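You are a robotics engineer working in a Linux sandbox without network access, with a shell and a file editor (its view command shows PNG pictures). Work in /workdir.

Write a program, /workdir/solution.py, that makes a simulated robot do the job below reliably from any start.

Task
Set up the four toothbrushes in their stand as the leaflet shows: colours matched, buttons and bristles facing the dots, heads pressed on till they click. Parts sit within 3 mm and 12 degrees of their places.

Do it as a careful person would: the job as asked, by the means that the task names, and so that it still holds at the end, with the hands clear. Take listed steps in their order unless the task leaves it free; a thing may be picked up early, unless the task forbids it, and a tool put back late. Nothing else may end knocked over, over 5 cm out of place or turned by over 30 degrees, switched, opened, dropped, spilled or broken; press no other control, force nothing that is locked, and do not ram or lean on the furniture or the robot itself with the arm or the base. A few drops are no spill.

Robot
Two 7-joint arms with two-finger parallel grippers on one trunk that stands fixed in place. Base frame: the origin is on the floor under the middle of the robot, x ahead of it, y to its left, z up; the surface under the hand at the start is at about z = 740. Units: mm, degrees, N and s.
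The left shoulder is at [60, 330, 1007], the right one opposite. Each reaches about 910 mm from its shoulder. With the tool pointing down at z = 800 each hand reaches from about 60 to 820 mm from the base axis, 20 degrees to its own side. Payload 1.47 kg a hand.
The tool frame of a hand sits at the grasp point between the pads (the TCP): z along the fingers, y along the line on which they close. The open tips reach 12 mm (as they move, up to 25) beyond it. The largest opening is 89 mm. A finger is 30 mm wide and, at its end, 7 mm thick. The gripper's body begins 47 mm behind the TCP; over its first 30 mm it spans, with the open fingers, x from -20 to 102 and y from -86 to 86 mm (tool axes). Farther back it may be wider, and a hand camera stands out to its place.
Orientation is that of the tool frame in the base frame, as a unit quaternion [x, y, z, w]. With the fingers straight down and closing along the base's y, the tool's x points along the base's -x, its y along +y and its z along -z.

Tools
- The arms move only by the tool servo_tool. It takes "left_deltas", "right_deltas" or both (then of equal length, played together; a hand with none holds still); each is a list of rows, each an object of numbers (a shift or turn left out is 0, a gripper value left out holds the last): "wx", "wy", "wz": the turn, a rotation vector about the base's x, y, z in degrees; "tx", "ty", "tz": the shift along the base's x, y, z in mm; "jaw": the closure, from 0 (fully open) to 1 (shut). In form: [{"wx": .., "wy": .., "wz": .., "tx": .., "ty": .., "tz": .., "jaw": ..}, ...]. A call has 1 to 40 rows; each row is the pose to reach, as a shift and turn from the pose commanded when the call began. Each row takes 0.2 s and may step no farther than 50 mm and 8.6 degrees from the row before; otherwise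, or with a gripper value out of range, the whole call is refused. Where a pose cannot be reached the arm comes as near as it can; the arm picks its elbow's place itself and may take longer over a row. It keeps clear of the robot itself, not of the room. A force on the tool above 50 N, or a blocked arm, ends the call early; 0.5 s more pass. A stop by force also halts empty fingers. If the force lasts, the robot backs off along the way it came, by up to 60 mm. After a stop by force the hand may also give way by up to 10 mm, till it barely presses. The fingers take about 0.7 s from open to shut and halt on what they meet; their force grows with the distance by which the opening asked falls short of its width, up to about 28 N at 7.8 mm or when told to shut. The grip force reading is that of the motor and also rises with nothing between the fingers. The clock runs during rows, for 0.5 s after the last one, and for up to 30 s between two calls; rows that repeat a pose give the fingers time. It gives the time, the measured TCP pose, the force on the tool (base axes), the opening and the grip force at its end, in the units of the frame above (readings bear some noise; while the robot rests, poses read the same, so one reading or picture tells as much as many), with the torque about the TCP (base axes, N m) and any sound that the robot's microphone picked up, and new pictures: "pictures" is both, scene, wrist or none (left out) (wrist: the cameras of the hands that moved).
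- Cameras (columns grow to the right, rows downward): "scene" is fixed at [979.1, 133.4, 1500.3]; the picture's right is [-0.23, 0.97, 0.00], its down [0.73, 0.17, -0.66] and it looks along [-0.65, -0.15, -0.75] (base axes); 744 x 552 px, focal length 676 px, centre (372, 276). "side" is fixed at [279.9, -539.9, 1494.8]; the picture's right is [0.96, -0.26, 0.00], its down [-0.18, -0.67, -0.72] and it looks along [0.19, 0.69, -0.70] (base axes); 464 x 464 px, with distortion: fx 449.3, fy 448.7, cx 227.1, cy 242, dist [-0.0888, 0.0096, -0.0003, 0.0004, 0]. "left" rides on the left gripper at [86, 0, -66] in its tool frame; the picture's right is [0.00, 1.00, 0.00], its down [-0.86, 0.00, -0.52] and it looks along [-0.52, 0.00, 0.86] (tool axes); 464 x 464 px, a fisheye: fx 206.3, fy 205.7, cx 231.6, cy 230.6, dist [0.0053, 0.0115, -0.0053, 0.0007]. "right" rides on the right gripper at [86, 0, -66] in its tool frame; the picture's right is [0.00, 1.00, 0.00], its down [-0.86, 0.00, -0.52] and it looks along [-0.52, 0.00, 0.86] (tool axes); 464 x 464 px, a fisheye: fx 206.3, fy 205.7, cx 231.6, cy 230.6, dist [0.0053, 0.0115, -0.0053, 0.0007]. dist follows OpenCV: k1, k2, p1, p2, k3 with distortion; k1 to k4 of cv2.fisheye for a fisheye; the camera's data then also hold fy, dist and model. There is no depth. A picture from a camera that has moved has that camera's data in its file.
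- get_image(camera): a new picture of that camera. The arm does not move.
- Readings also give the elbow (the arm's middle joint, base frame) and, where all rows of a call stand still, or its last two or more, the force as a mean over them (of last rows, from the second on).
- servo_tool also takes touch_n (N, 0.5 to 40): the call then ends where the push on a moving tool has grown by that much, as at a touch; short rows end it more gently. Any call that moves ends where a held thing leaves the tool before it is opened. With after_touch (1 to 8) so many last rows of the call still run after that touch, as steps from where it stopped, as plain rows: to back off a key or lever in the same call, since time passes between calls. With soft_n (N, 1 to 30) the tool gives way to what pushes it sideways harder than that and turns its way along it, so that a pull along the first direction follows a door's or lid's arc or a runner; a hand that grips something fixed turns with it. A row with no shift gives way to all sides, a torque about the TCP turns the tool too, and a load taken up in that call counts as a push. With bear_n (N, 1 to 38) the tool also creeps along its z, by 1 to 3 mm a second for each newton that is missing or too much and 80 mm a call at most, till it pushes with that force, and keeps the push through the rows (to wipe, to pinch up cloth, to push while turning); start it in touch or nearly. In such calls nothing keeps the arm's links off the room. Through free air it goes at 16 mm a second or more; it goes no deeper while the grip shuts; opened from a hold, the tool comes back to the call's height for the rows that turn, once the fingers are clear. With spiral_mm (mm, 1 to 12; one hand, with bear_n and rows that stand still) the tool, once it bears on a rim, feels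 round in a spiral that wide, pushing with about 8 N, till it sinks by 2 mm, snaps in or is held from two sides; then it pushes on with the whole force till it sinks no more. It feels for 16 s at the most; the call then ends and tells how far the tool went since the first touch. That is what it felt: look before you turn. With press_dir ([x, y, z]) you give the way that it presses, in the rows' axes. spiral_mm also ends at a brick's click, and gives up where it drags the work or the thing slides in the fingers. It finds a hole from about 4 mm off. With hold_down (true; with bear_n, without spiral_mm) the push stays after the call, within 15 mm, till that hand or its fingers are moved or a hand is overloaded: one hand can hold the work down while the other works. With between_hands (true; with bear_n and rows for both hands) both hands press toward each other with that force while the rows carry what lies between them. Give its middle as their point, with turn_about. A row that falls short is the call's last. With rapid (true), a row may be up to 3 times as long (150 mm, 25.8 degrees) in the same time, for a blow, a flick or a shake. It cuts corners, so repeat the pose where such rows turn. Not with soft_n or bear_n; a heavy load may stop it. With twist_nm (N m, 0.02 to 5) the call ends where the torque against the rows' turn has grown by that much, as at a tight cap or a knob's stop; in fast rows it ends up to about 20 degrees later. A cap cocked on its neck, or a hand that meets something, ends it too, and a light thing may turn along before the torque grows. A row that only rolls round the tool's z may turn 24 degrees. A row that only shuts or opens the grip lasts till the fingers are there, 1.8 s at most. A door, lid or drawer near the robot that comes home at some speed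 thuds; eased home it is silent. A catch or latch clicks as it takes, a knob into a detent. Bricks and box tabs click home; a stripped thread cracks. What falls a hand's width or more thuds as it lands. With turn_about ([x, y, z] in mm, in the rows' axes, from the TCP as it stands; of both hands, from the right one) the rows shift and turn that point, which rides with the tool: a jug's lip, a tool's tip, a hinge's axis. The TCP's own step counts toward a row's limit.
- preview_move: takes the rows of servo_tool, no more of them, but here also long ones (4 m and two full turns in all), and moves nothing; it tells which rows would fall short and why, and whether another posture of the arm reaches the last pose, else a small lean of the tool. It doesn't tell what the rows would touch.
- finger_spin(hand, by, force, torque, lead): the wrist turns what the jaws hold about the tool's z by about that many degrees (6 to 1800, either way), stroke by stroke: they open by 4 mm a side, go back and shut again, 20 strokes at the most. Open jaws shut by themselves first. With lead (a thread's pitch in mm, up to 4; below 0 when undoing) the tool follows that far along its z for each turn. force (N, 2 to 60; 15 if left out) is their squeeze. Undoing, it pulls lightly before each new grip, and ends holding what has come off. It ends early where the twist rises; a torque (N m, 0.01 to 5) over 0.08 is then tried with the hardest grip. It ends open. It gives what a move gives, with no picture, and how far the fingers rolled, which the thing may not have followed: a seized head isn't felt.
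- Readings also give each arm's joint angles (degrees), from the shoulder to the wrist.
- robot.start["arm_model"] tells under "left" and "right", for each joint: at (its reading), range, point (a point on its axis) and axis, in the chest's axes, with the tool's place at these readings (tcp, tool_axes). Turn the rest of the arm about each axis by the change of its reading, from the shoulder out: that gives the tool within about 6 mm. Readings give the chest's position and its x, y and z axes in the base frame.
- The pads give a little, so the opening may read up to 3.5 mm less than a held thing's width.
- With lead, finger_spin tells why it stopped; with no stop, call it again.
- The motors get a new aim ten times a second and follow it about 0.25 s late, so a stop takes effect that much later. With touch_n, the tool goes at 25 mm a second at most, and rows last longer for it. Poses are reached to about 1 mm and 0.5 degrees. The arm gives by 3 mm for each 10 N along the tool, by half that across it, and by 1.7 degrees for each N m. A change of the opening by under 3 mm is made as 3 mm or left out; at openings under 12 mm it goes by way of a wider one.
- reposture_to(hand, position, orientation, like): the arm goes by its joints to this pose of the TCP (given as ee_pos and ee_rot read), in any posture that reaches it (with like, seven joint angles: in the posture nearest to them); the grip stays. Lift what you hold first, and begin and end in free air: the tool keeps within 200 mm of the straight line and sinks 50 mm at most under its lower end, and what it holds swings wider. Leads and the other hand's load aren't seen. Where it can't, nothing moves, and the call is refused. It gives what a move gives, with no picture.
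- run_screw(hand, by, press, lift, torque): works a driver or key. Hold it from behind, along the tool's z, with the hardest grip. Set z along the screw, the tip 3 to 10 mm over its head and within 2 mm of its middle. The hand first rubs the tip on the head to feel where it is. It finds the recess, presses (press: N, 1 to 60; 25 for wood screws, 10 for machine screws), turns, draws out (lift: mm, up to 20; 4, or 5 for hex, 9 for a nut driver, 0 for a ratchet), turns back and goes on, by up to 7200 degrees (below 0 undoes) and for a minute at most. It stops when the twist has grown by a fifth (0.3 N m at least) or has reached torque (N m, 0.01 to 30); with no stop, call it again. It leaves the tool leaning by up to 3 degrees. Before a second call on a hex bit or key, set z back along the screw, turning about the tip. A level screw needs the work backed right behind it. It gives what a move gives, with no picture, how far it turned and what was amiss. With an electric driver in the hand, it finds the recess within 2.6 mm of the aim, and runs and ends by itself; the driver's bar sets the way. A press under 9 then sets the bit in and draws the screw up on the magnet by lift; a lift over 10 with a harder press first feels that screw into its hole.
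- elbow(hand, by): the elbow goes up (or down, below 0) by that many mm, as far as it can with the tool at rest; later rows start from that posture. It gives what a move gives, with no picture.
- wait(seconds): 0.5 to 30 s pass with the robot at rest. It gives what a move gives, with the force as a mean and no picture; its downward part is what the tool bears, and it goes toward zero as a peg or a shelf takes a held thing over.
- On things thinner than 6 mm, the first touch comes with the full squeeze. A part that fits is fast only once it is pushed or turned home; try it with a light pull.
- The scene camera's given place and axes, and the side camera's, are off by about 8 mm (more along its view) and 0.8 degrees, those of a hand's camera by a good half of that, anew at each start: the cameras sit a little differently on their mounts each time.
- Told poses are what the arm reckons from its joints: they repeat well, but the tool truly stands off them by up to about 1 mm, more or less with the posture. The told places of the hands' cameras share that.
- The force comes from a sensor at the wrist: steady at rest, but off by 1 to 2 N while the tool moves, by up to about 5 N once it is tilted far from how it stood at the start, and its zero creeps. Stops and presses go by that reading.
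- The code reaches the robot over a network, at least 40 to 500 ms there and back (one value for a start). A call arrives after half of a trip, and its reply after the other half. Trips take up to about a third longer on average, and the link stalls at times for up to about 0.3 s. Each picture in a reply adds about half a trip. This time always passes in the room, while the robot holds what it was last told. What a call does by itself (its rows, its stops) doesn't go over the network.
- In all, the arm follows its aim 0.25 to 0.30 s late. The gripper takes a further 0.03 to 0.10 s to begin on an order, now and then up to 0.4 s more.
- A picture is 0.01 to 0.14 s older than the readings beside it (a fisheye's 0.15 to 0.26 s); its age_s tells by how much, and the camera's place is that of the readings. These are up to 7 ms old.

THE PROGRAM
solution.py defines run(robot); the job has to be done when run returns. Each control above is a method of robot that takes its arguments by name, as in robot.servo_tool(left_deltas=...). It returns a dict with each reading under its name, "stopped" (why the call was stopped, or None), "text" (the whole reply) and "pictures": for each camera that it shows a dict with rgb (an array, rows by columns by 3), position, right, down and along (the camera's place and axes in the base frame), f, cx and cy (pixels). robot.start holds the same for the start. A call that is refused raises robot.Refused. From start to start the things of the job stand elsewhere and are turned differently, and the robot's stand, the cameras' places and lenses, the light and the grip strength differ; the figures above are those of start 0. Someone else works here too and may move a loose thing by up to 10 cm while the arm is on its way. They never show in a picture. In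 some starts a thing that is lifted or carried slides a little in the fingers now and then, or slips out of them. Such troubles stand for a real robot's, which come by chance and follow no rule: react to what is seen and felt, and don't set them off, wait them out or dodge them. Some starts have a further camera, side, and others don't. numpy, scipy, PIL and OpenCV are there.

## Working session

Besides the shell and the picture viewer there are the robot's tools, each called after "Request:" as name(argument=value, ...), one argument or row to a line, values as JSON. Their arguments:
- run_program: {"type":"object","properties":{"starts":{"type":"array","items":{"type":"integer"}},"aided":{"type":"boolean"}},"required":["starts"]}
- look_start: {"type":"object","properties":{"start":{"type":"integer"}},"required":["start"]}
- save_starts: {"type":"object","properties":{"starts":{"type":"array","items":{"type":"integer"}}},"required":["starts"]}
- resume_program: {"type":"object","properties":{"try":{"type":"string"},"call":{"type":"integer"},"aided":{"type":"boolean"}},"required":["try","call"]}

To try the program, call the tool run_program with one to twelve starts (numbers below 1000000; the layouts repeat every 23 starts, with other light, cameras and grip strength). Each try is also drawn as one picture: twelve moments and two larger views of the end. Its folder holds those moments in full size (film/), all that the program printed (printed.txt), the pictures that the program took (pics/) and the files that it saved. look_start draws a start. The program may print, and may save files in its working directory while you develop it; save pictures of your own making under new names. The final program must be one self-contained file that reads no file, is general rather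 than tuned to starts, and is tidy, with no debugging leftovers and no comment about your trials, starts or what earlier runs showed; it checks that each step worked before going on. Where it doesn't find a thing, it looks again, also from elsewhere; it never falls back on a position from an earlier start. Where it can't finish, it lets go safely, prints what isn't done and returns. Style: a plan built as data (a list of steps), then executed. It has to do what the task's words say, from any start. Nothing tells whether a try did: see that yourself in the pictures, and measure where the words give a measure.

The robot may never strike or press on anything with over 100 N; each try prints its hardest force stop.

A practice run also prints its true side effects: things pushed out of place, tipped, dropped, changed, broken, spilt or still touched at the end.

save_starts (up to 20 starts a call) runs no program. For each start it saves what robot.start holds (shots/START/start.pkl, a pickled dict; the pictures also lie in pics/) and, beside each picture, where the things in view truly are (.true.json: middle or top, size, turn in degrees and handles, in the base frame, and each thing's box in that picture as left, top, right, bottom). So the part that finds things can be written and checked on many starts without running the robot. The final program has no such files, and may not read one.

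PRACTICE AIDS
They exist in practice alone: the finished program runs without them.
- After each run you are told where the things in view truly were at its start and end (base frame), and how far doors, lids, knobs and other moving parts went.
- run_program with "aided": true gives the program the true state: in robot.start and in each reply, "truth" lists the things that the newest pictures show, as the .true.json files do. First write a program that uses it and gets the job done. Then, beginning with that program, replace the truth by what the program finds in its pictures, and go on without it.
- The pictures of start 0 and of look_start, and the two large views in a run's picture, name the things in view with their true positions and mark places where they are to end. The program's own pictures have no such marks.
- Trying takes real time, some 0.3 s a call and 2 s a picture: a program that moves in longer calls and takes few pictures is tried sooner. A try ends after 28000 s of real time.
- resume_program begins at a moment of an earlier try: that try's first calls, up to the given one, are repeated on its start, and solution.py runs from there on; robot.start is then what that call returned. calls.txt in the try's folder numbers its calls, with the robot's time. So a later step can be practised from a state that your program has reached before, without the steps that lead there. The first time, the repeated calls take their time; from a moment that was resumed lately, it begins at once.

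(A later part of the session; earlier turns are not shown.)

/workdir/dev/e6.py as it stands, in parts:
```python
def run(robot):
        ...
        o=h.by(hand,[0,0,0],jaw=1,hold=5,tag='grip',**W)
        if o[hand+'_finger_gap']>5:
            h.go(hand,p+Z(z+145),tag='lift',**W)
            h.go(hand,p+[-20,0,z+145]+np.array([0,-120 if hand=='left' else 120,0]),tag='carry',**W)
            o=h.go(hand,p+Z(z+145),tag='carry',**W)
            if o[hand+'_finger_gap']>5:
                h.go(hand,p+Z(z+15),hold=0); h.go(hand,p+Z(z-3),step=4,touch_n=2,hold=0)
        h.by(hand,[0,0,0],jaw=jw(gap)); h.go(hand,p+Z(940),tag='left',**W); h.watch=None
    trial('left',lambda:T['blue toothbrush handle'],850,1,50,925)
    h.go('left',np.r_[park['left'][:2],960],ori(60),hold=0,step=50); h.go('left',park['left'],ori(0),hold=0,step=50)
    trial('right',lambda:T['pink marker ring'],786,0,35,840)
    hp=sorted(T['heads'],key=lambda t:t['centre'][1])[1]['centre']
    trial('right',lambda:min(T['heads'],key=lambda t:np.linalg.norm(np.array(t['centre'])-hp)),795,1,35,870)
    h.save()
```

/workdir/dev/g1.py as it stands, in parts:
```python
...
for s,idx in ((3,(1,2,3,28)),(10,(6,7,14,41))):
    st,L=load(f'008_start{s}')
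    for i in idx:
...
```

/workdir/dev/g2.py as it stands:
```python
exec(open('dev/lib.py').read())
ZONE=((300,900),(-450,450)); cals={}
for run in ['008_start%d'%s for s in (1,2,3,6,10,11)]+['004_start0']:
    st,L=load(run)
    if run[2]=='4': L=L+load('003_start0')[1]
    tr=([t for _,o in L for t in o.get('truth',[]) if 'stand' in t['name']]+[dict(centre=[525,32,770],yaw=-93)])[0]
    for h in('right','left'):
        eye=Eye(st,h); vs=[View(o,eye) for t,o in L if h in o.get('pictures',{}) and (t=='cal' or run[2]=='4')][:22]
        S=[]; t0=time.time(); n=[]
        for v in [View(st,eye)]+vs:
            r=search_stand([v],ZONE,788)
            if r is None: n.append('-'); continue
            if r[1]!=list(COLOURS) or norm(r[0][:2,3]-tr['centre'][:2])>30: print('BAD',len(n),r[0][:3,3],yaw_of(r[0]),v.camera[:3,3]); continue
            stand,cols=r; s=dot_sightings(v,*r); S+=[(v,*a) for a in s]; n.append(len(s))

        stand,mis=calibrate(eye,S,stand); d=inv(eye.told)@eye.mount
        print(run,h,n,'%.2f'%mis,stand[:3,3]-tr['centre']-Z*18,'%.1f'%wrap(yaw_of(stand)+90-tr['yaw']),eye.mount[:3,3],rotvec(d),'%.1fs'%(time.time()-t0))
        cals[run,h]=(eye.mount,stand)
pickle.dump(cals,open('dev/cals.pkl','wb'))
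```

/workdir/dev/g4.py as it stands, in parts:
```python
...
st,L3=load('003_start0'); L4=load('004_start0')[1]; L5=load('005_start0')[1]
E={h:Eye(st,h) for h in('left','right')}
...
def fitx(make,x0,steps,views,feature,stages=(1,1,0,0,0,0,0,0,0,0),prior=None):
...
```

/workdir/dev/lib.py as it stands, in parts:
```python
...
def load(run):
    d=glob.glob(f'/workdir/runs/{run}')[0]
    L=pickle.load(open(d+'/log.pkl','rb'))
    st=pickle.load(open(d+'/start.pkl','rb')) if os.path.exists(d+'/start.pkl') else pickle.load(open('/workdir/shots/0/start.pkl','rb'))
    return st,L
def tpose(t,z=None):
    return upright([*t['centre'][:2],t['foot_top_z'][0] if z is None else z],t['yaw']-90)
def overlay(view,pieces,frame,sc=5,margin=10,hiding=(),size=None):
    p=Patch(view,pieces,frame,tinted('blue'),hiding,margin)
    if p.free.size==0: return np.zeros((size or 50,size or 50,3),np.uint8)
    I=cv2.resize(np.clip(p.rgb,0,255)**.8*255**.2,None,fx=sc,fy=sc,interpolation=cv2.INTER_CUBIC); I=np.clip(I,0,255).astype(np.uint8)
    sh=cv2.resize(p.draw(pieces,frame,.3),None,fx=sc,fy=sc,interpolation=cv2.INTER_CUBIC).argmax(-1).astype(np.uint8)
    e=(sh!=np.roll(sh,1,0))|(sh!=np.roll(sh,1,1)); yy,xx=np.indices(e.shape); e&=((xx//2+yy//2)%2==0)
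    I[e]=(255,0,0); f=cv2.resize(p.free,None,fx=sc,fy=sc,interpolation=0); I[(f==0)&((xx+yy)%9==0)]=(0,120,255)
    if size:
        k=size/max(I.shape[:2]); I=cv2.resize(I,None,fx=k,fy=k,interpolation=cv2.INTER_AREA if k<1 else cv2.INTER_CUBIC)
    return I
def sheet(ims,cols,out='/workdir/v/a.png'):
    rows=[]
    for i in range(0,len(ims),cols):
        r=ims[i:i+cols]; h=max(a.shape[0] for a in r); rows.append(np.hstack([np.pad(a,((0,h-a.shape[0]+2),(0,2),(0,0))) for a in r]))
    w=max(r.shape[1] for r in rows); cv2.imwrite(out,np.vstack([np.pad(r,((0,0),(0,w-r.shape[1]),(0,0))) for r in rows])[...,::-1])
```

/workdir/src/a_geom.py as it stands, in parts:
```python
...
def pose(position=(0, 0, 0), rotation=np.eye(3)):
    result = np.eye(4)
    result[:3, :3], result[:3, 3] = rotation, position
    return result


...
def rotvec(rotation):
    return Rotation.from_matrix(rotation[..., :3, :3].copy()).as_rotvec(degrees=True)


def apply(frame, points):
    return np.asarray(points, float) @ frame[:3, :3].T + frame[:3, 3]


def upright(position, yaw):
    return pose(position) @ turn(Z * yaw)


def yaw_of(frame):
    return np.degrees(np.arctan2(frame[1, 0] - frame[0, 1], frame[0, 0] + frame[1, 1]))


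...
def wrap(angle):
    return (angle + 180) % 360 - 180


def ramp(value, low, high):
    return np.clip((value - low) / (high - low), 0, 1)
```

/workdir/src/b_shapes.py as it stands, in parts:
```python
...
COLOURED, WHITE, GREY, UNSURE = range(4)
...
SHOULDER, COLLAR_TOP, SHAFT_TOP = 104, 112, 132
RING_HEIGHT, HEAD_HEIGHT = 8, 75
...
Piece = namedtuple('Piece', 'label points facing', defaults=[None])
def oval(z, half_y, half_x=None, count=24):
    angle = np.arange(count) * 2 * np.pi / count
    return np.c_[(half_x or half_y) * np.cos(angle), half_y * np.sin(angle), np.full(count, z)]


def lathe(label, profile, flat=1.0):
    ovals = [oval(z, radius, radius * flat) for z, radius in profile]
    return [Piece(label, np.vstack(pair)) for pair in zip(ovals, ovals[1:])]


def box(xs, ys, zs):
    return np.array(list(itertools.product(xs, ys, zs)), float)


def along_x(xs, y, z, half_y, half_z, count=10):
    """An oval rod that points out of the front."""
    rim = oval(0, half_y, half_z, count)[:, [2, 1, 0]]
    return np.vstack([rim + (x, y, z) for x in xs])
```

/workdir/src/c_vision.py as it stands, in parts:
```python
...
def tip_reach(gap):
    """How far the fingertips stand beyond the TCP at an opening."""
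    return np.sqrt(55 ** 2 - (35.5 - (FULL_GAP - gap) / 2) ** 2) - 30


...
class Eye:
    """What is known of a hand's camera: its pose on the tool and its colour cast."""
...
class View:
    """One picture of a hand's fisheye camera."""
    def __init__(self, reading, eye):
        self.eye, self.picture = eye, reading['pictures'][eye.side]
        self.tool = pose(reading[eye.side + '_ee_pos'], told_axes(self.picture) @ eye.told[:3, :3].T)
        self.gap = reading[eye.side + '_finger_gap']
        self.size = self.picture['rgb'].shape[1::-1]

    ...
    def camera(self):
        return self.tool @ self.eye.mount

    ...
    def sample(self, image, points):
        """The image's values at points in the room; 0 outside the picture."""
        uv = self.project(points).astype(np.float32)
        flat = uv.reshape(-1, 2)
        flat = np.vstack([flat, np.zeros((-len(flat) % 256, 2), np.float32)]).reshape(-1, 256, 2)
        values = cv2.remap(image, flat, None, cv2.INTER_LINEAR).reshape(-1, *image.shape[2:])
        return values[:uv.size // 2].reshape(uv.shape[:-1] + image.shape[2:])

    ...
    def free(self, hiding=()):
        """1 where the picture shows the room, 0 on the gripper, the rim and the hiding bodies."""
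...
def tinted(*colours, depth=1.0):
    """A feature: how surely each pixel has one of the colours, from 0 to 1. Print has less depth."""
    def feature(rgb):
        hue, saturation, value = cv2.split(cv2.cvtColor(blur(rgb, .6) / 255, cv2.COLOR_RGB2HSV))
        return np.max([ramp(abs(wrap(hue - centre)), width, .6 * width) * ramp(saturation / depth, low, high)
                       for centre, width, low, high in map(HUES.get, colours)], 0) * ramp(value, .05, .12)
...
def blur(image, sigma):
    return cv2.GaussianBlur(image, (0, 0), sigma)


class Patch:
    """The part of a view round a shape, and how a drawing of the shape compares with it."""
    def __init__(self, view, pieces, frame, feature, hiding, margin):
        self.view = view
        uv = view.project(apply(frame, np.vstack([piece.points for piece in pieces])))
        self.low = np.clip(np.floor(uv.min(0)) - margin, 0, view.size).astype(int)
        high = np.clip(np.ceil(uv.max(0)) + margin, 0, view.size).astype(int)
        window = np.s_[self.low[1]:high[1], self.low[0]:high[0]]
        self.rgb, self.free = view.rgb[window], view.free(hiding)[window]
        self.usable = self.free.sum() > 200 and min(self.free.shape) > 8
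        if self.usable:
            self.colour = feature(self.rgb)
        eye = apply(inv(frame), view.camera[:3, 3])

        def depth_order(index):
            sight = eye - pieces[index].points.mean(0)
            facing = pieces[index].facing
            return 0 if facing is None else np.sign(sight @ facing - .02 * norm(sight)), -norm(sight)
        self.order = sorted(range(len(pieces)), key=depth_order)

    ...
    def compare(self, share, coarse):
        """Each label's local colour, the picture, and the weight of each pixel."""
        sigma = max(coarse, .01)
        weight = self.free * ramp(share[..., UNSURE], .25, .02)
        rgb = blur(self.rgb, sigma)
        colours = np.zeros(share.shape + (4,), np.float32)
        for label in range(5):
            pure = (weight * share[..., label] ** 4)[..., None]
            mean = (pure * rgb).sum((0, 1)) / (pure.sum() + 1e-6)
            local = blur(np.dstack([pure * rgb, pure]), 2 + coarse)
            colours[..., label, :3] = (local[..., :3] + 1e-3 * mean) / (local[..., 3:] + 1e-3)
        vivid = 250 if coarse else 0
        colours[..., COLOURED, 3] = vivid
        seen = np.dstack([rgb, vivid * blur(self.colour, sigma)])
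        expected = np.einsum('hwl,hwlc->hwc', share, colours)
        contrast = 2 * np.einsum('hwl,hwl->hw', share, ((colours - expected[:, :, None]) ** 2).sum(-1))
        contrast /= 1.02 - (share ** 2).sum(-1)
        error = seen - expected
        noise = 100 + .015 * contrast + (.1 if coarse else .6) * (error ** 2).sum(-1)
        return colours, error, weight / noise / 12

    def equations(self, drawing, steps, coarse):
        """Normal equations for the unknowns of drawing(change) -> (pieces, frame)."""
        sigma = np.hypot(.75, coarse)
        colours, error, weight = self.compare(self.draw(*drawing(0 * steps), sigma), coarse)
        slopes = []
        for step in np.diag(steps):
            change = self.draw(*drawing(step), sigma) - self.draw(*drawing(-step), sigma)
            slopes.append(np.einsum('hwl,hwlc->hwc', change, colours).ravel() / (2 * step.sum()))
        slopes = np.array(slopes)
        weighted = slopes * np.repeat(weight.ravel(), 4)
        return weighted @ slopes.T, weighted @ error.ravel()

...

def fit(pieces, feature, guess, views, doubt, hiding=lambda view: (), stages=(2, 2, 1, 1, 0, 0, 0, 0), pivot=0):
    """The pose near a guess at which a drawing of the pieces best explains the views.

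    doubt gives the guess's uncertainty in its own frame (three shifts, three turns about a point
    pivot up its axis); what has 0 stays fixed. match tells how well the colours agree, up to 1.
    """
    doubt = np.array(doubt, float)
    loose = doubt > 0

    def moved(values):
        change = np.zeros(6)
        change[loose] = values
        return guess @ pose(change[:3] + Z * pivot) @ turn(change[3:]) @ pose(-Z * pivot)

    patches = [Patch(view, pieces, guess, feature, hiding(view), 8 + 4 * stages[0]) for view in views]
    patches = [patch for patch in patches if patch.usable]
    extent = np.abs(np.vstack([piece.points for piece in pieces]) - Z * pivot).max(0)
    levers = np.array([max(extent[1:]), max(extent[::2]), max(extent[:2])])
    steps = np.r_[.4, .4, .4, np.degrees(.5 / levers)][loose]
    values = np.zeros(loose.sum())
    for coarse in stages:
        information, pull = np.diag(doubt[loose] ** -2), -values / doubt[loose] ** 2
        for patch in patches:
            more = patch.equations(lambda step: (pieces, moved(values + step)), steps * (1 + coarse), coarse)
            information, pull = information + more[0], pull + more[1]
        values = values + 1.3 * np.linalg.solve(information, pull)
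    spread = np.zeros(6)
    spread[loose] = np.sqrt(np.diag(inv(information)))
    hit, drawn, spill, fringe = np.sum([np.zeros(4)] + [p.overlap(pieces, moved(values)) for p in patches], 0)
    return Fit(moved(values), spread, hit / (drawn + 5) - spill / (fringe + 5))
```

View /workdir/v/a.png

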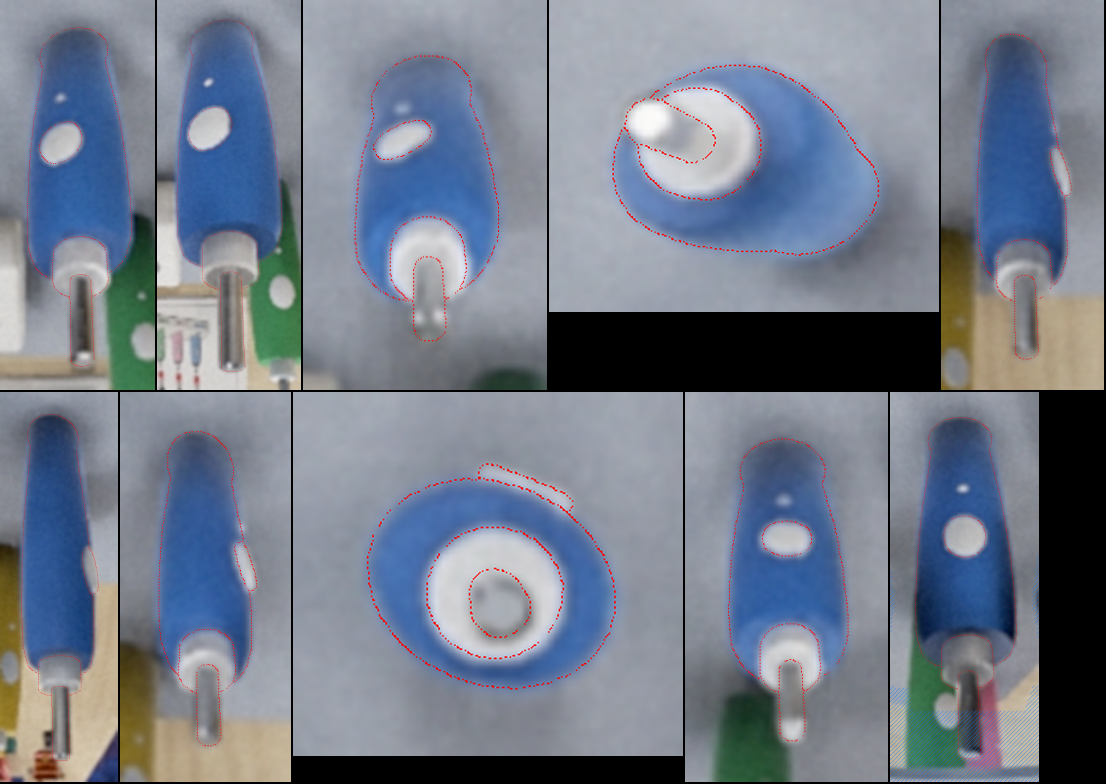

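```bash
cd /workdir; cat > dev/g5.py <<'E'
exec(open('dev/g4.py').read().split("if __name__")[0])
_init=Patch.__init__
def mk(g):
    def init(self,*a):
        _init(self,*a)
        self.rgb=(150*(self.rgb/150)**g/g).astype(np.float32)
    Patch.__init__=init
Zs=[0,26,50,72,90,100]
def make(x,k):
    r=x[3:10]; prof=list(zip(Zs+[x[12]],r))
    P=lathe(COLOURED,prof,x[11])+lathe(WHITE,[(x[12],x[13]),(x[14],x[13])])+lathe(GREY,[(x[14],x[15]),(x[16],x[15])])
    P.append(Piece(WHITE,along_x([x[17]-1.5,x[17]],0,x[18],x[19],x[20],16),X))
    return P,upright([x[0],x[1],x[21]],x[2])
vs=[View(L3[i][1],E['left']) for i in (0,1,2,3)]+[View(L4[i][1],E['left']) for i in (18,19,20,21)]+[View(L5[i][1],E['left']) for i in (0,1)]
x0=[417,162,-158, 12.5,12.6,13.5,13.7,13.2,12.4,11.2,0, .8,104.5,5.75,112,2.5,132, 12,75,5.5,8,752]
stp=[.3,.3,2]+[.3]*8+[.03,.4,.3,.4,.3,.4, .4,.4,.3,.3,.3]
for g in (1,1.5,2.2):
    mk(g); x,sd=fitx(make,x0,stp,vs,lambda k:tinted('blue'),stages=(0,)*7); print(g,x)
E
python3 dev/g5.py
cat > dev/g6.py <<'E'
exec(open('dev/g4.py').read().split("if __name__")[0])
# head shape from start 0 side views and in-hand views
def head(x):
    r0,zc,rn,zn,zp,hw,xb,xf,xt,z0,dz,dy,rt=x
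    P=lathe(GREY,[(0,r0),(zc,r0),(zn,rn),(zp,rn)])
    P.append(Piece(GREY,np.vstack([box((xb,xf),(-hw,hw),(zp+2,73)),box((xb,xf),(-hw+2,hw-2),(zp,75))])))
    for i in range(7):
        for j in(-1,0,1): P.append(Piece(COLOURED if 2<=i<=4 else WHITE,along_x((xf,xt),j*dy,z0+i*dz,rt,rt,8),X))
    return P
heads=[(389,-147,-78),(393,-81,-118),(396,-18,-58),(399,48,-93)]
items=[]
for i in (5,6,7,8):
    for j in range(4): items.append((View(L3[i][1],E['right']),j))
for i in (18,19): items.append((View(L5[i][1],E['right']),None))
items=[(v,j if j is not None else int(np.argmin([norm(v.tool[:2,3]-h[:2]) for h in heads]))) for v,j in items]
items=[(v,j) for v,j in items if norm(v.camera[:3,3]-[*heads[j][:2],810])<175]
print(len(items))
x0=np.r_[[6.8,21,3.5,40,52,6,-2.5,2.5,11.5,55.5,2.75,3.4,1.2],np.zeros(3*len(items))]
stp=np.r_[[.25,1,.25,1,.5,.25,.25,.25,.3,.3,.08,.2,.15],[.25,.25,1.5]*len(items)]
def make(x,k):
    j=items[k][1]; d=x[13+3*k:16+3*k]
    return head(x[:13]),upright([heads[j][0]+d[0],heads[j][1]+d[1],752],heads[j][2]-90+d[2])
x=x0.copy()
for c in (1,1,0,0,0,0,0,0,0,0):
    H=np.diag((stp*5)**-2.); g=-(x-x0)@H
    for k,(v,j) in enumerate(items):
        p=Patch(v,*make(x,k),tinted('teal'),(),10); idx=np.r_[0:13,13+3*k:16+3*k]
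        if c: idx=idx[13:]
        def dr(s):
            y=x.copy(); y[idx]+=s; return make(y,k)
        a,b=p.equations(dr,stp[idx],c); H[np.ix_(idx,idx)]+=a; g[idx]+=b
    x+=1.2*np.linalg.solve(H,g)
print(x[:13]); print(x[13:].reshape(-1,3))
sheet([overlay(v,*make(x,k),size=400,margin=5,sc=8) for k,(v,j) in enumerate(items)][:12],6)
E
python3 dev/g6.py
```

```text
1 [ 416.82  161.81 -158.29   13.07   11.87   13.34   13.47   13.03   12.34   11.      0.      0.81  105.12    5.97  112.77    2.2   132.76   12.04   75.29    5.55    7.79  751.5 ]
1.5 [ 416.79  161.79 -158.27   13.32   11.95   13.46   13.61   13.07   12.36   10.97    0.      0.82  104.97    5.9   112.54    2.25  132.5    12.01   75.05    5.44    7.67  751.74]
2.2 [ 416.74  161.76 -158.28   13.53   12.04   13.6    13.72   13.13   12.45   10.95    0.      0.82  105.18    5.81  112.68    2.33  132.6    12.01   75.25    5.35    7.47  751.63]
17
[ 6.85 21.61  3.49 39.23 52.07  5.21 -1.91  2.28 11.05 56.24  2.69  3.1   0.94]
[[ 1.01  2.35  0.26]
 [ 0.12  0.82 -0.57]
 [ 0.13  2.45  6.54]
 [ 0.68  2.21 -1.59]
 [ 0.51 -0.67 -9.23]
 [ 1.73 -0.25  1.05]
 [-0.98 -0.26  8.98]
 [ 0.07 -0.35 -2.9 ]
 [ 2.58  0.39  0.46]
 [ 1.81 -0.49  1.35]
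 [ 1.73  1.93 -0.29]
 [ 1.93  1.14 -1.15]
 [ 0.78  0.11  0.41]
 [ 0.71  2.47  0.82]
 [ 0.83  1.26 -1.97]
 [ 1.82  1.05  1.47]
 [ 2.49  1.12  0.56]]
```

View /workdir/v/a.png

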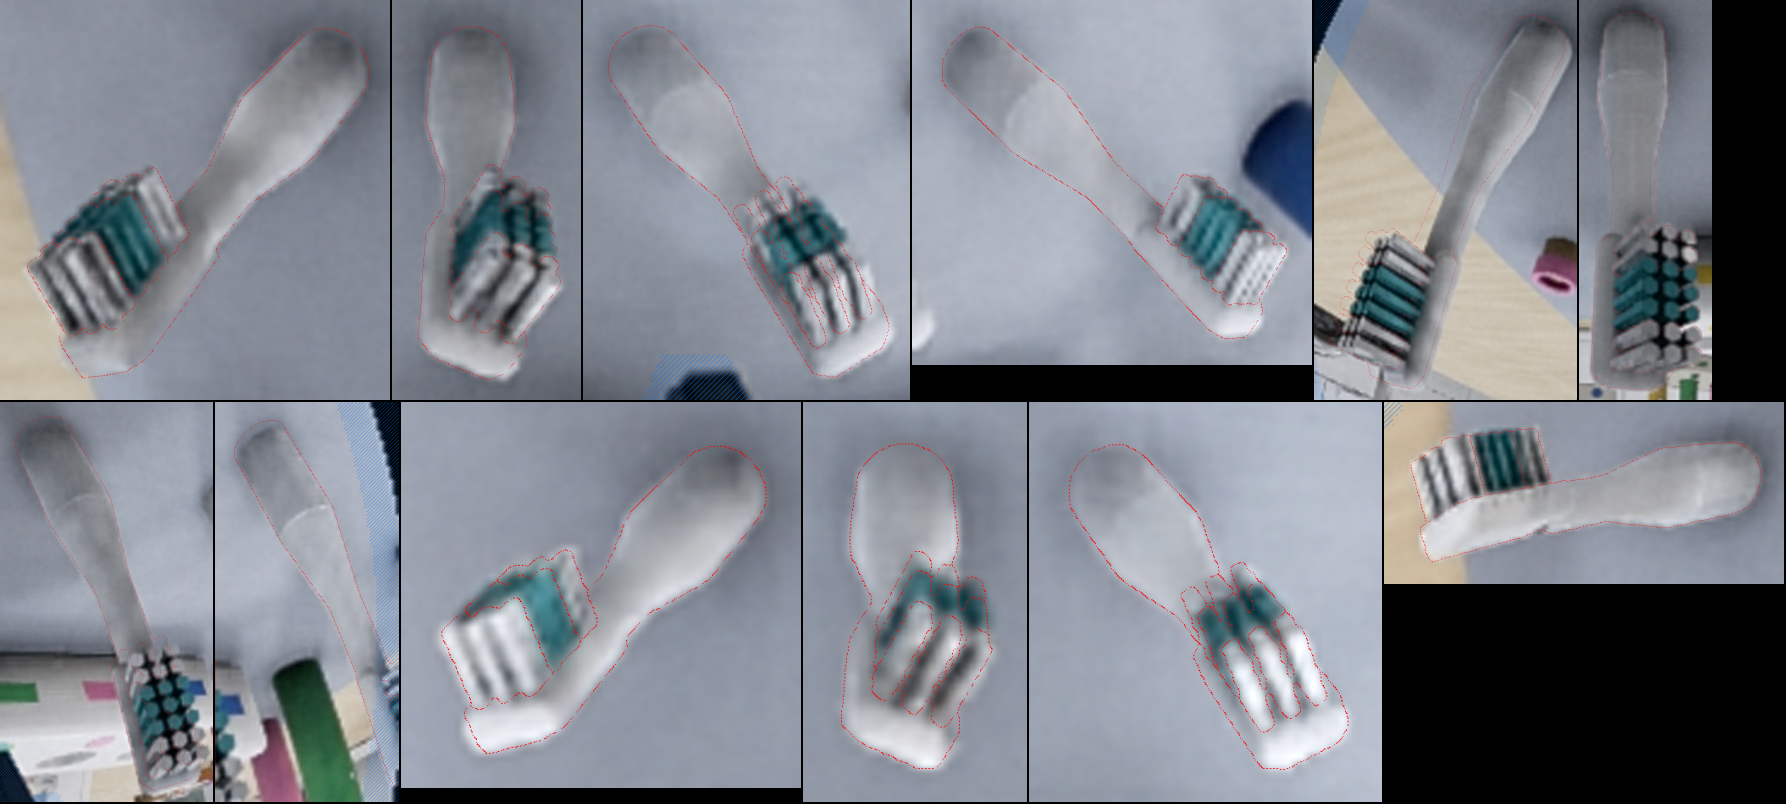

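```bash
cd /workdir/src; python3 - <<'E'
s=open('c_vision.py').read()
s=s.replace("""        self.rgb, self.free = view.rgb[window], view.free(hiding)[window]
""","""        rgb, self.free = view.rgb[window], view.free(hiding)[window]
        self.light = rgb ** 2 / 300
""")
s=s.replace("self.colour = feature(self.rgb)","self.colour = feature(rgb)")
s=s.replace("""        eye = apply(inv(frame), view.camera[:3, 3])
""","""        eye = apply(inv(frame), view.camera[:3, 3])
        self.pixels_per_mm = view.picture['f'] / norm(eye - pieces[-1].points.mean(0))
""")
s=s.replace("""        sigma = max(coarse, .01)
        weight = self.free * ramp(share[..., UNSURE], .25, .02)
        rgb = blur(self.rgb, sigma)
""","""        sigma = max(coarse, .01)
        weight = self.free * ramp(share[..., UNSURE], .25, .02)
        rgb = blur(self.light, sigma)
""")
s=s.replace("noise = 100 + .015 * contrast","noise = 3 + .4 * expected[..., :3].sum(-1) + .015 * contrast")
s=s.replace("""        sigma = np.hypot(.75, coarse)
""","""        coarse, steps = coarse * self.pixels_per_mm, steps * (1 + coarse)
        sigma = np.hypot(.75, coarse)
""")
s=s.replace("steps * (1 + coarse), coarse)\n            information","steps, coarse)\n            information")
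s=s.replace("stages=(2, 2, 1, 1, 0, 0, 0, 0)","stages=(2, 2, 1, .5, 0, 0, 0, 0)").replace("8 + 4 * stages[0]","10 + 5 * stages[0]")
open('c_vision.py','w').write(s)
s=open('b_shapes.py').read()
s+='''HANDLE_PROFILE = [(0, 12.8), (26, 12.8), (50, 13.7), (72, 13.8), (90, 13.2), (100, 12.5), (104.5, 11)]
BUTTON = np.array([11.5, 0, 75])
HANDLE_TOP = (lathe(WHITE, [(104.5, 5.8), (COLLAR_TOP, 5.8)]) + lathe(GREY, [(COLLAR_TOP, 2.4), (SHAFT_TOP, 2.4)])
              + [Piece(WHITE, along_x((10.5, 12), 0, BUTTON[2], 5.4, 7.5, 16), X)])
HANDLE = lathe(COLOURED, HANDLE_PROFILE, .81) + HANDLE_TOP
RING = [Piece(COLOURED, np.vstack([oval(0, 8.7), oval(RING_HEIGHT, 8.7)])),
        Piece(UNSURE, oval(RING_HEIGHT, 5.5), Z), Piece(UNSURE, oval(0, 5.5), -Z)]
TUFTS = np.array([6.6, 0, 64.3])
HEAD = (lathe(GREY, [(0, 6.85), (21.6, 6.85), (39, 3.5), (52, 3.5)])
        + [Piece(GREY, np.vstack([box((-2, 2.3), (-5.3, 5.3), (54, 73)), box((-2, 2.3), (-3.3, 3.3), (52, 75))]))]
        + [Piece(COLOURED if abs(row) < 2 else WHITE, along_x((2.3, 11), 3.1 * column, TUFTS[2] + 2.7 * row, 1, 1, 8), X)
           for row in range(-3, 4) for column in (-1, 0, 1)])


'''
open('b_shapes.py','w').write(s)
E
cd ..; sed -i 's/np.clip(p.rgb,0,255)\*\*.8/np.clip(np.sqrt(p.light*300),0,255)**.8/' dev/lib.py; python3 dev/g2.py | tail -8
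cat > dev/g7.py <<'E'
exec(open('dev/lib.py').read())
cals=pickle.load(open('dev/cals.pkl','rb')); ims=[]
for s in (1,2,3,6,10,11):
    run=f'008_start{s}'; st,L=load(run); E={h:Eye(st,h) for h in('left','right')}
    for h in E: E[h].mount=cals[run,h][0]
    looks=[i for i,(t,o) in enumerate(L) if t=='look']
    for i,(name,P,col,h,dy,piv) in zip(looks,[('blue toothbrush handle',HANDLE,'blue','left',3,70),('pink marker ring',RING,'pink','right',0,4),('new brush head',HEAD,'teal','right',3,30)]):
        def tr(o):
            c=[t for t in o['truth'] if t['name']==name]; return min(c,key=lambda t:norm(np.array(t['centre'][:2])-o[h+'_ee_pos'][:2]))
        T=tpose(tr(L[i][1])); out=f'{s} {name[-6:]:6}'; t0=time.time()
        for idx in ([i],[i+2],[i,i+2]):
            f=fit(P,tinted(col),T@upright((1,-1,0),5),[View(L[k][1],E[h]) for k in idx],(3,3,1 if len(idx)>1 else 0,0,0,dy*4),pivot=piv)
            out+=f' | {f.pose[:3,3]-T[:3,3]} {wrap(yaw_of(f.pose)-yaw_of(T)):.1f} m{f.match:.2f}'
        print(out,f.spread,'%.1fs'%(time.time()-t0))
        G=inv(View(L[i+3][1],E[h]).tool)@f.pose; out=f'      held {G[:3,3]}'
        for k in range(i+3,i+7):
            if L[k][0] not in('grip','lift','carry') or L[k][1][h+'_finger_gap']<5: continue
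            v=View(L[k][1],E[h]); g=fit(P,tinted(col),v.tool@G,[v],(1.5,.5,1.5,1,3,dy),pivot=piv); d=inv(v.tool@G)@g.pose
            out+=f' |{d[:3,3]} {rotvec(d).round(1)}'.replace('  ',' ')
            if k==i+4 and s in(1,3,10): ims.append(overlay(v,P,g.pose,size=330,sc=6))
        print(out,g.spread)
sheet(ims,9)
E
python3 dev/g7.py
```

```text
008_start6 left [2, 4, 4, '-', 4] 0.05 [-0.66 -0.11  0.92] -0.1 [ 81.76   2.24 -62.78] [ 0.07  0.03 -0.16] 1.3s
008_start10 right ['-', 4, 4, 3, 4] 0.06 [0.39 1.08 0.1 ] -0.2 [ 89.38  -0.89 -69.25] [-0.32 -0.02  0.25] 1.3s
008_start10 left [3, 4, 4, 4, 4] 0.11 [-0.27  0.21  0.06] -0.0 [ 89.56  -0.44 -71.25] [0.2  0.36 0.57] 1.5s
008_start11 right [1, 4, 4, 3, 4] 0.04 [-0.59  0.29  1.24] 0.3 [ 82.32  -0.76 -63.12] [-0.14 -0.5   0.27] 1.5s
008_start11 left [2, 4, 4, 4, 4] 0.07 [-0.38  0.15 -0.37] 0.1 [ 91.18   2.91 -76.38] [-0.08  0.48  0.36] 1.4s
BAD 13 [439.81  18.53 788.  ] -8.000000000000025 [328.97 -81.9  839.98]
004_start0 right [3, 3, '-', '-', 3, 4, '-', 3, 2, 4, 4, 4, '-', '-', '-', '-', '-', '-', '-', '-'] 0.20 [-0.76  0.99  1.18] 0.3 [ 83.17   0.24 -58.64] [ 0.03  0.11 -0.23] 4.9s
004_start0 left [4, 4, 4, 4, 4, 4, 4, 4, 3, '-', '-', 3, '-', '-', 4, 4, 4, 4, 4] 0.13 [ 0.42 -0.76  0.78] 0.0 [ 94.11  -2.35 -75.14] [-0.02 -0.56  0.79] 5.2s
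1 handle | [-0.59  0.26  0.  ] 1.5 m0.88 | [-0.54  0.35  0.  ] 0.1 m0.90 | [-0.49  0.37 -0.15] 0.3 m0.90 [0.13 0.05 0.16 0.   0.   0.45] 0.6s
      held [ 0.66 -0.06 98.15] |[0.29 0.29 0.09] [ 0.6 -0.2 -0.1] |[-0.38 0.17 0.43] [0.5 0.4 0.2] |[-2.03 0.31 1. ] [ 0.6 1.8 -0.1] |[-0.24 0.2  0.33] [0.5 0.2 0.2] [0.21 0.06 0.23 0.08 0.22 0.53]
1 r ring | [-3.94  1.07  0.  ] 5.0 m0.70 | [-2.02 -0.32  0.  ] 5.0 m0.87 | [-1.25 -0.18 -0.71] 5.0 m0.84 [0.45 0.15 0.47 0.   0.   0.  ] 0.2s
      held [ 0.81  0.   26.81] |[-0.25 -0.02 -0.08] [-0. -1.4 0. ] |[-0.11 0.03 -0.1 ] [ 0. -3. 0.] |[-0.01 0.09 0.43] [ 0.1 -1.2 -0. ] |[-0.17 0.03 -0.14] [ 0. -2.9 0. ] [0.63 0.16 0.66 0.94 1.64 0.  ]
1 h head | [-0.17 -0.28  0.  ] 1.1 m0.57 | [-1.93  0.16  0.  ] -0.3 m0.89 | [-0.05 -0.65 -0.95] -0.3 m0.82 [0.22 0.05 0.16 0.   0.   0.46] 0.4s
      held [-0.85 -0.21 43.85] |[ 3.26 0.07 -0.34] [ 0.6 -2.6 0.2] |[ 3.49 -0.11 0.06] [ 0.2 -1.9 0.2] |[-1.56 -0.13 0.5 ] [0.2 2.1 0.2] |[ 3.31 -0.12 0.04] [ 0.2 -1.8 0.2] [0.36 0.08 0.31 0.16 0.33 0.51]
2 handle | [0.5  0.29 0.  ] -0.5 m0.92 | [0.63 0.6  0.  ] -0.1 m0.95 | [-0.3   0.29  1.25] -0.1 m0.93 [0.12 0.03 0.13 0.   0.   0.4 ] 0.6s
      held [-0.12 -0.4  96.95] |[0.72 0.47 0.14] [ 0.5 -0.3 -0.5] |[ 0.14 0.16 -0.02] [ 0.4 -0.  0.2] |[ 0.31 -0.06 -0.03] [ 0.3 -0.1 0.5] |[ 0.13 0.15 -0.07] [ 0.4 -0.1 0.4] [0.21 0.06 0.21 0.08 0.19 0.5 ]
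2 r ring | [ 0.87 -0.07  0.  ] 5.0 m0.82 | [-0.03 -1.21  0.  ] 5.0 m0.86 | [ 1.62 -0.82 -1.36] 5.0 m0.85 [0.41 0.14 0.43 0.   0.   0.  ] 0.2s
      held [-1.89 -0.24 27.66] |[-0.22 -0.11 0.18] [-0.1 0.6 -0. ] |[ 0.3 -0.3 0.7] [-0.1 -0.3 -0. ] |[-0.13 -0.25 0.18] [-0. -0.1 -0. ] |[ 0.15 -0.3  0.53] [-0.1 -0.1 0. ] [0.67 0.15 0.71 0.96 1.92 0.  ]
2 h head | [ 1.56 -1.48  0.  ] -1.2 m0.43 | [ 1.81 -1.07  0.  ] -0.2 m0.83 | [ 1.15 -0.69  0.63] -0.2 m0.72 [0.24 0.06 0.19 0.   0.   0.54] 0.4s
      held [-1.11  0.21 42.37] |[-0.37 -2.1 -0.18] [-2.2 0.1 -1.3] |[-1.1 -0.57 0.58] [-0.7 1.2 -0.1] |[-1.02 0.11 0.48] [-0.1 1.1 -0. ] |[ 4.21 -1.83 0.43] [-1.8 -4.4 -1.8] [0.53 0.12 0.51 0.24 0.54 0.76]
3 handle | [ 0.48 -0.66  0.  ] -0.4 m0.84 | [ 0.37 -0.31  0.  ] 0.8 m0.92 | [-0.59 -0.8   1.39] 0.5 m0.89 [0.13 0.04 0.14 0.   0.   0.43] 0.6s
      held [ 0.13 -0.55 96.91] |[0.47 1.03 0.37] [ 1. -0.1 -0. ] |[-2.37 0.56 0.54] [ 0.7 2. -0.5] |[-1.7  0.62 0.5 ] [ 0.6 1.6 -1.3] |[-2.2  0.5  0.47] [ 0.6 1.8 -0.4] [0.24 0.07 0.24 0.08 0.31 0.54]
3 r ring | [ 0.52 -0.71  0.  ] 5.0 m0.88 | [ 1.72 -0.77  0.  ] 5.0 m0.92 | [ 1.08 -0.86  0.4 ] 5.0 m0.87 [0.51 0.17 0.6  0.   0.   0.  ] 0.2s
      held [-1.13 -0.96 26.  ] |[-0.23 -0.09 0. ] [-0. -0.7 -0. ] |[ 0.06 -0.43 0.47] [-0.1 -0.5 -0. ] |[-0.25 -0.36 0.04] [-0. -0.4 0. ] |[ 0.17 -0.43 0.56] [-0.1 -0.5 0. ] [0.73 0.18 0.79 0.98 2.1  0.  ]
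3 h head | [ 2.39 -2.    0.  ] -1.7 m0.28 | [ 3.44 -2.56  0.  ] -0.2 m0.83 | [ 1.88 -1.68  1.63] 0.3 m0.69 [0.28 0.08 0.3  0.   0.   0.7 ] 0.4s
      held [-2.65 -0.97 41.38] |[ 3.3 -1.11 -0.75] [-0.4 -3.6 -0.1] |[-0.7 -0.48 0.56] [-0.  1.9 0.7] |[-0.83 -0.44 0.55] [-0.1 2.1 0.1] |[-0.28 -0.49 0.53] [-0.1 1.6 0.5] [0.74 0.09 0.7  0.29 0.48 1.1 ]
6 handle | [0.65 0.56 0.  ] 0.2 m0.86 | [0.53 1.02 0.  ] 0.8 m0.89 | [0.05 0.73 0.68] 0.7 m0.88 [0.13 0.04 0.16 0.   0.   0.43] 0.6s
      held [-0.83  0.16 97.02] |[ 0.15 0.4 -1.4 ] [ 0.9 -0.3 0. ] |[0.31 0.3 0.26] [ 0.9 0.4 -0.1] |[0.91 0.33 0.23] [ 0.9 0. -0.3] |[0.34 0.26 0.27] [ 0.9 0.4 -0. ] [0.21 0.07 0.21 0.09 0.25 0.52]
6 r ring | [-4.87  1.59  0.  ] 5.0 m0.85 | [-5.87  0.58  0.  ] 5.0 m0.88 | [-3.42  1.   -2.46] 5.0 m0.89 [0.43 0.17 0.53 0.   0.   0.  ] 0.2s
      held [ 2.6   0.63 28.36] |[0.69 0.48 0.06] [ 0.1 -0.9 -0. ] |[ 0.05 0.73 -0.42] [-0. -2.2 0. ] |[0.34 0.64 0.05] [ 0.1 0.5 -0. ] |[ 0.24 0.71 -0.24] [-0.1 -2.4 0. ] [0.62 0.16 0.71 0.96 1.95 0.  ]
6 h head | [-3.13  0.58  0.  ] -0.9 m0.35 | [-5.7   1.72  0.  ] 1.2 m0.69 | [-2.83  0.5  -1.96] 0.4 m0.68 [0.23 0.06 0.2  0.   0.   0.51] 0.4s
      held [ 2.84 -0.62 44.96] |[ 2.67 -0.19 -0.67] [ 1.2 -2.5 -0.7] |[-2.01 -0.11 -0.08] [ 1.  1.7 -0.3] |[-1.71 -0.08 0.09] [ 1.  1.7 -0.2] |[-2.02 -0.1 -0.14] [ 1.  1.7 -0.4] [0.42 0.08 0.42 0.17 0.34 0.62]
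10 handle | [-0.32 -0.28  0.  ] 1.3 m0.92 | [-0.21 -0.24  0.  ] 0.2 m0.94 | [-0.38 -0.3   0.17] 0.4 m0.94 [0.15 0.04 0.17 0.   0.   0.51] 0.5s
      held [ 0.38  0.06 97.73] |[0.51 0.27 0.26] [ 0.4 -0.2 0. ] |[0.21 0.27 0.27] [ 0.4 0. -0.2] |[ 0.25 -0.01 0.49] [0.2 0.2 0.1] |[0.17 0.23 0.23] [ 0.3 0.1 -0.1] [0.26 0.06 0.27 0.09 0.22 0.6 ]
10 r ring | [-1.28  0.13  0.  ] 5.0 m0.89 | [-0.93 -0.12  0.  ] 5.0 m0.86 | [-0.95 -0.02 -0.16] 5.0 m0.88 [0.49 0.16 0.57 0.   0.   0.  ] 0.2s
      held [ 0.24 -0.38 25.95] |[-0.12 -0.14 -0.6 ] [-0.1 -1.9 -0. ] |[-0.53 -0.18 -0.73] [-0. -1.9 -0. ] |[-0.36 -0.15 -0.64] [-0. -2.4 -0. ] |[-0.32 -0.17 -0.53] [-0. -2.2 0. ] [0.79 0.17 0.82 0.96 1.88 0.  ]
10 h head | [ 1.   -0.84  0.  ] 0.5 m0.51 | [ 0.02 -0.77  0.  ] -0.2 m0.83 | [ 1.34 -1.42 -0.78] 0.1 m0.77 [0.27 0.07 0.24 0.   0.   0.57] 0.4s
      held [-1.38 -0.93 44.29] |[ 3.57 -0.27 -0.19] [ 0.7 -2.8 -0. ] |[ 0.02 -0.57 0.72] [ 0.4 0.9 -0.2] |[-0.25 -0.61 0.6 ] [ 0.3 0.9 -0.4] |[-0.08 -0.54 0.6 ] [ 0.4 0.8 -0.2] [0.54 0.09 0.5  0.23 0.41 0.75]
11 handle | [-0.68 -0.98  0.  ] -0.7 m0.87 | [-1.35 -1.36  0.  ] 0.4 m0.90 | [-0.61 -0.97 -0.8 ] 0.3 m0.90 [0.16 0.05 0.19 0.   0.   0.55] 0.5s
      held [ 1.22 -1.19 98.79] |[0.52 0.03 0.29] [ 0.4 -0.3 0.4] |[-1.13 -0.57 0.75] [0.1 1.1 1.2] |[-0.48 -0.42 0.81] [0.1 0.7 0.9] |[-1.18 -0.63 0.79] [0. 1.1 1.1] [0.3  0.08 0.35 0.11 0.35 0.67]
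11 r ring | [ 1.74 -0.76  0.  ] 5.0 m0.80 | [ 1.49 -0.45  0.  ] 5.0 m0.90 | [ 1.61 -0.62 -0.02] 5.0 m0.88 [0.44 0.19 0.5  0.   0.   0.  ] 0.2s
      held [-2.12 -0.81 25.82] |[ 0.25 -0.54 -0.92] [-0.1 0.1 0. ] |[ 0.54 -0.89 -0.53] [-0.  0.6 -0. ] |[ 0.78 -0.92 -0.23] [-0.  1.2 0. ] |[ 0.4 -0.87 -0.7 ] [-0.1 0.5 -0. ] [0.64 0.18 0.69 0.97 1.97 0.  ]
11 h head | [ 2.44 -1.46  0.  ] 1.2 m0.52 | [ 3.15 -1.06  0.  ] 0.0 m0.88 | [ 1.91 -0.69  0.9 ] -0.3 m0.78 [0.24 0.06 0.18 0.   0.   0.47] 0.4s
      held [-1.99  1.09 42.11] |[ 3.13 0.23 -0.39] [-1.2 -2.6 0.3] |[-0.46 0.33 0.41] [-1.3 1.4 0.2] |[-0.54 0.53 0.32] [-1.  1.4 0.6] |[-0.63 0.34 0.4 ] [-1.3 1.5 0.1] [0.35 0.08 0.33 0.19 0.3  0.61]
```

View /workdir/v/a.png

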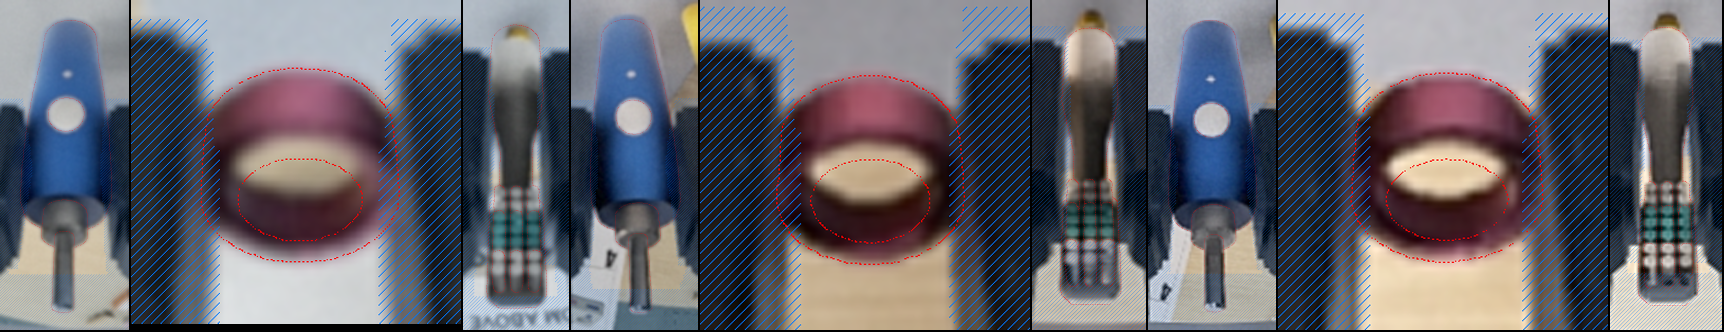

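```bash
cd /workdir; cat > dev/g8.py <<'E'
exec(open('dev/lib.py').read())
cals=pickle.load(open('dev/cals.pkl','rb')); ims=[]
for s,h,idx in ((10,'left',(6,7,8)),(2,'left',(6,7,8))):
    run=f'008_start{s}'; st,L=load(run); e=Eye(st,h); e.mount=cals[run,h][0]
    for i in idx:
        v=View(L[i][1],e); g=v.gap/2; t=tip_reach(v.gap)
        # rectify on the plane x=15 of the tool
        A,B=np.meshgrid(np.arange(-12,30,.1),np.arange(8,-52,-.1)); P=np.dstack([0*A+15,-(g+A),t+B])
        I=v.sample(np.clip(v.rgb,0,255)**.55*255**.45,apply(v.tool,P)).astype(np.uint8).copy()
        for a in range(-10,30,5): cv2.line(I,((a+12)*10,0),((a+12)*10,600),(255,0,0) if a==0 else (0,160,255),1)
        for b in range(5,-52,-5): cv2.line(I,(0,(8-b)*10),(420,(8-b)*10),(255,0,0) if b==0 else (0,160,255),1)
        J=v.sample(np.clip(v.rgb,0,255)**.55*255**.45,apply(v.tool,P)).astype(np.uint8)
        ims.append((I*.4+J*.6).astype(np.uint8))
sheet(ims,3)
E
python3 dev/g8.py
```

```text
(no output)
```

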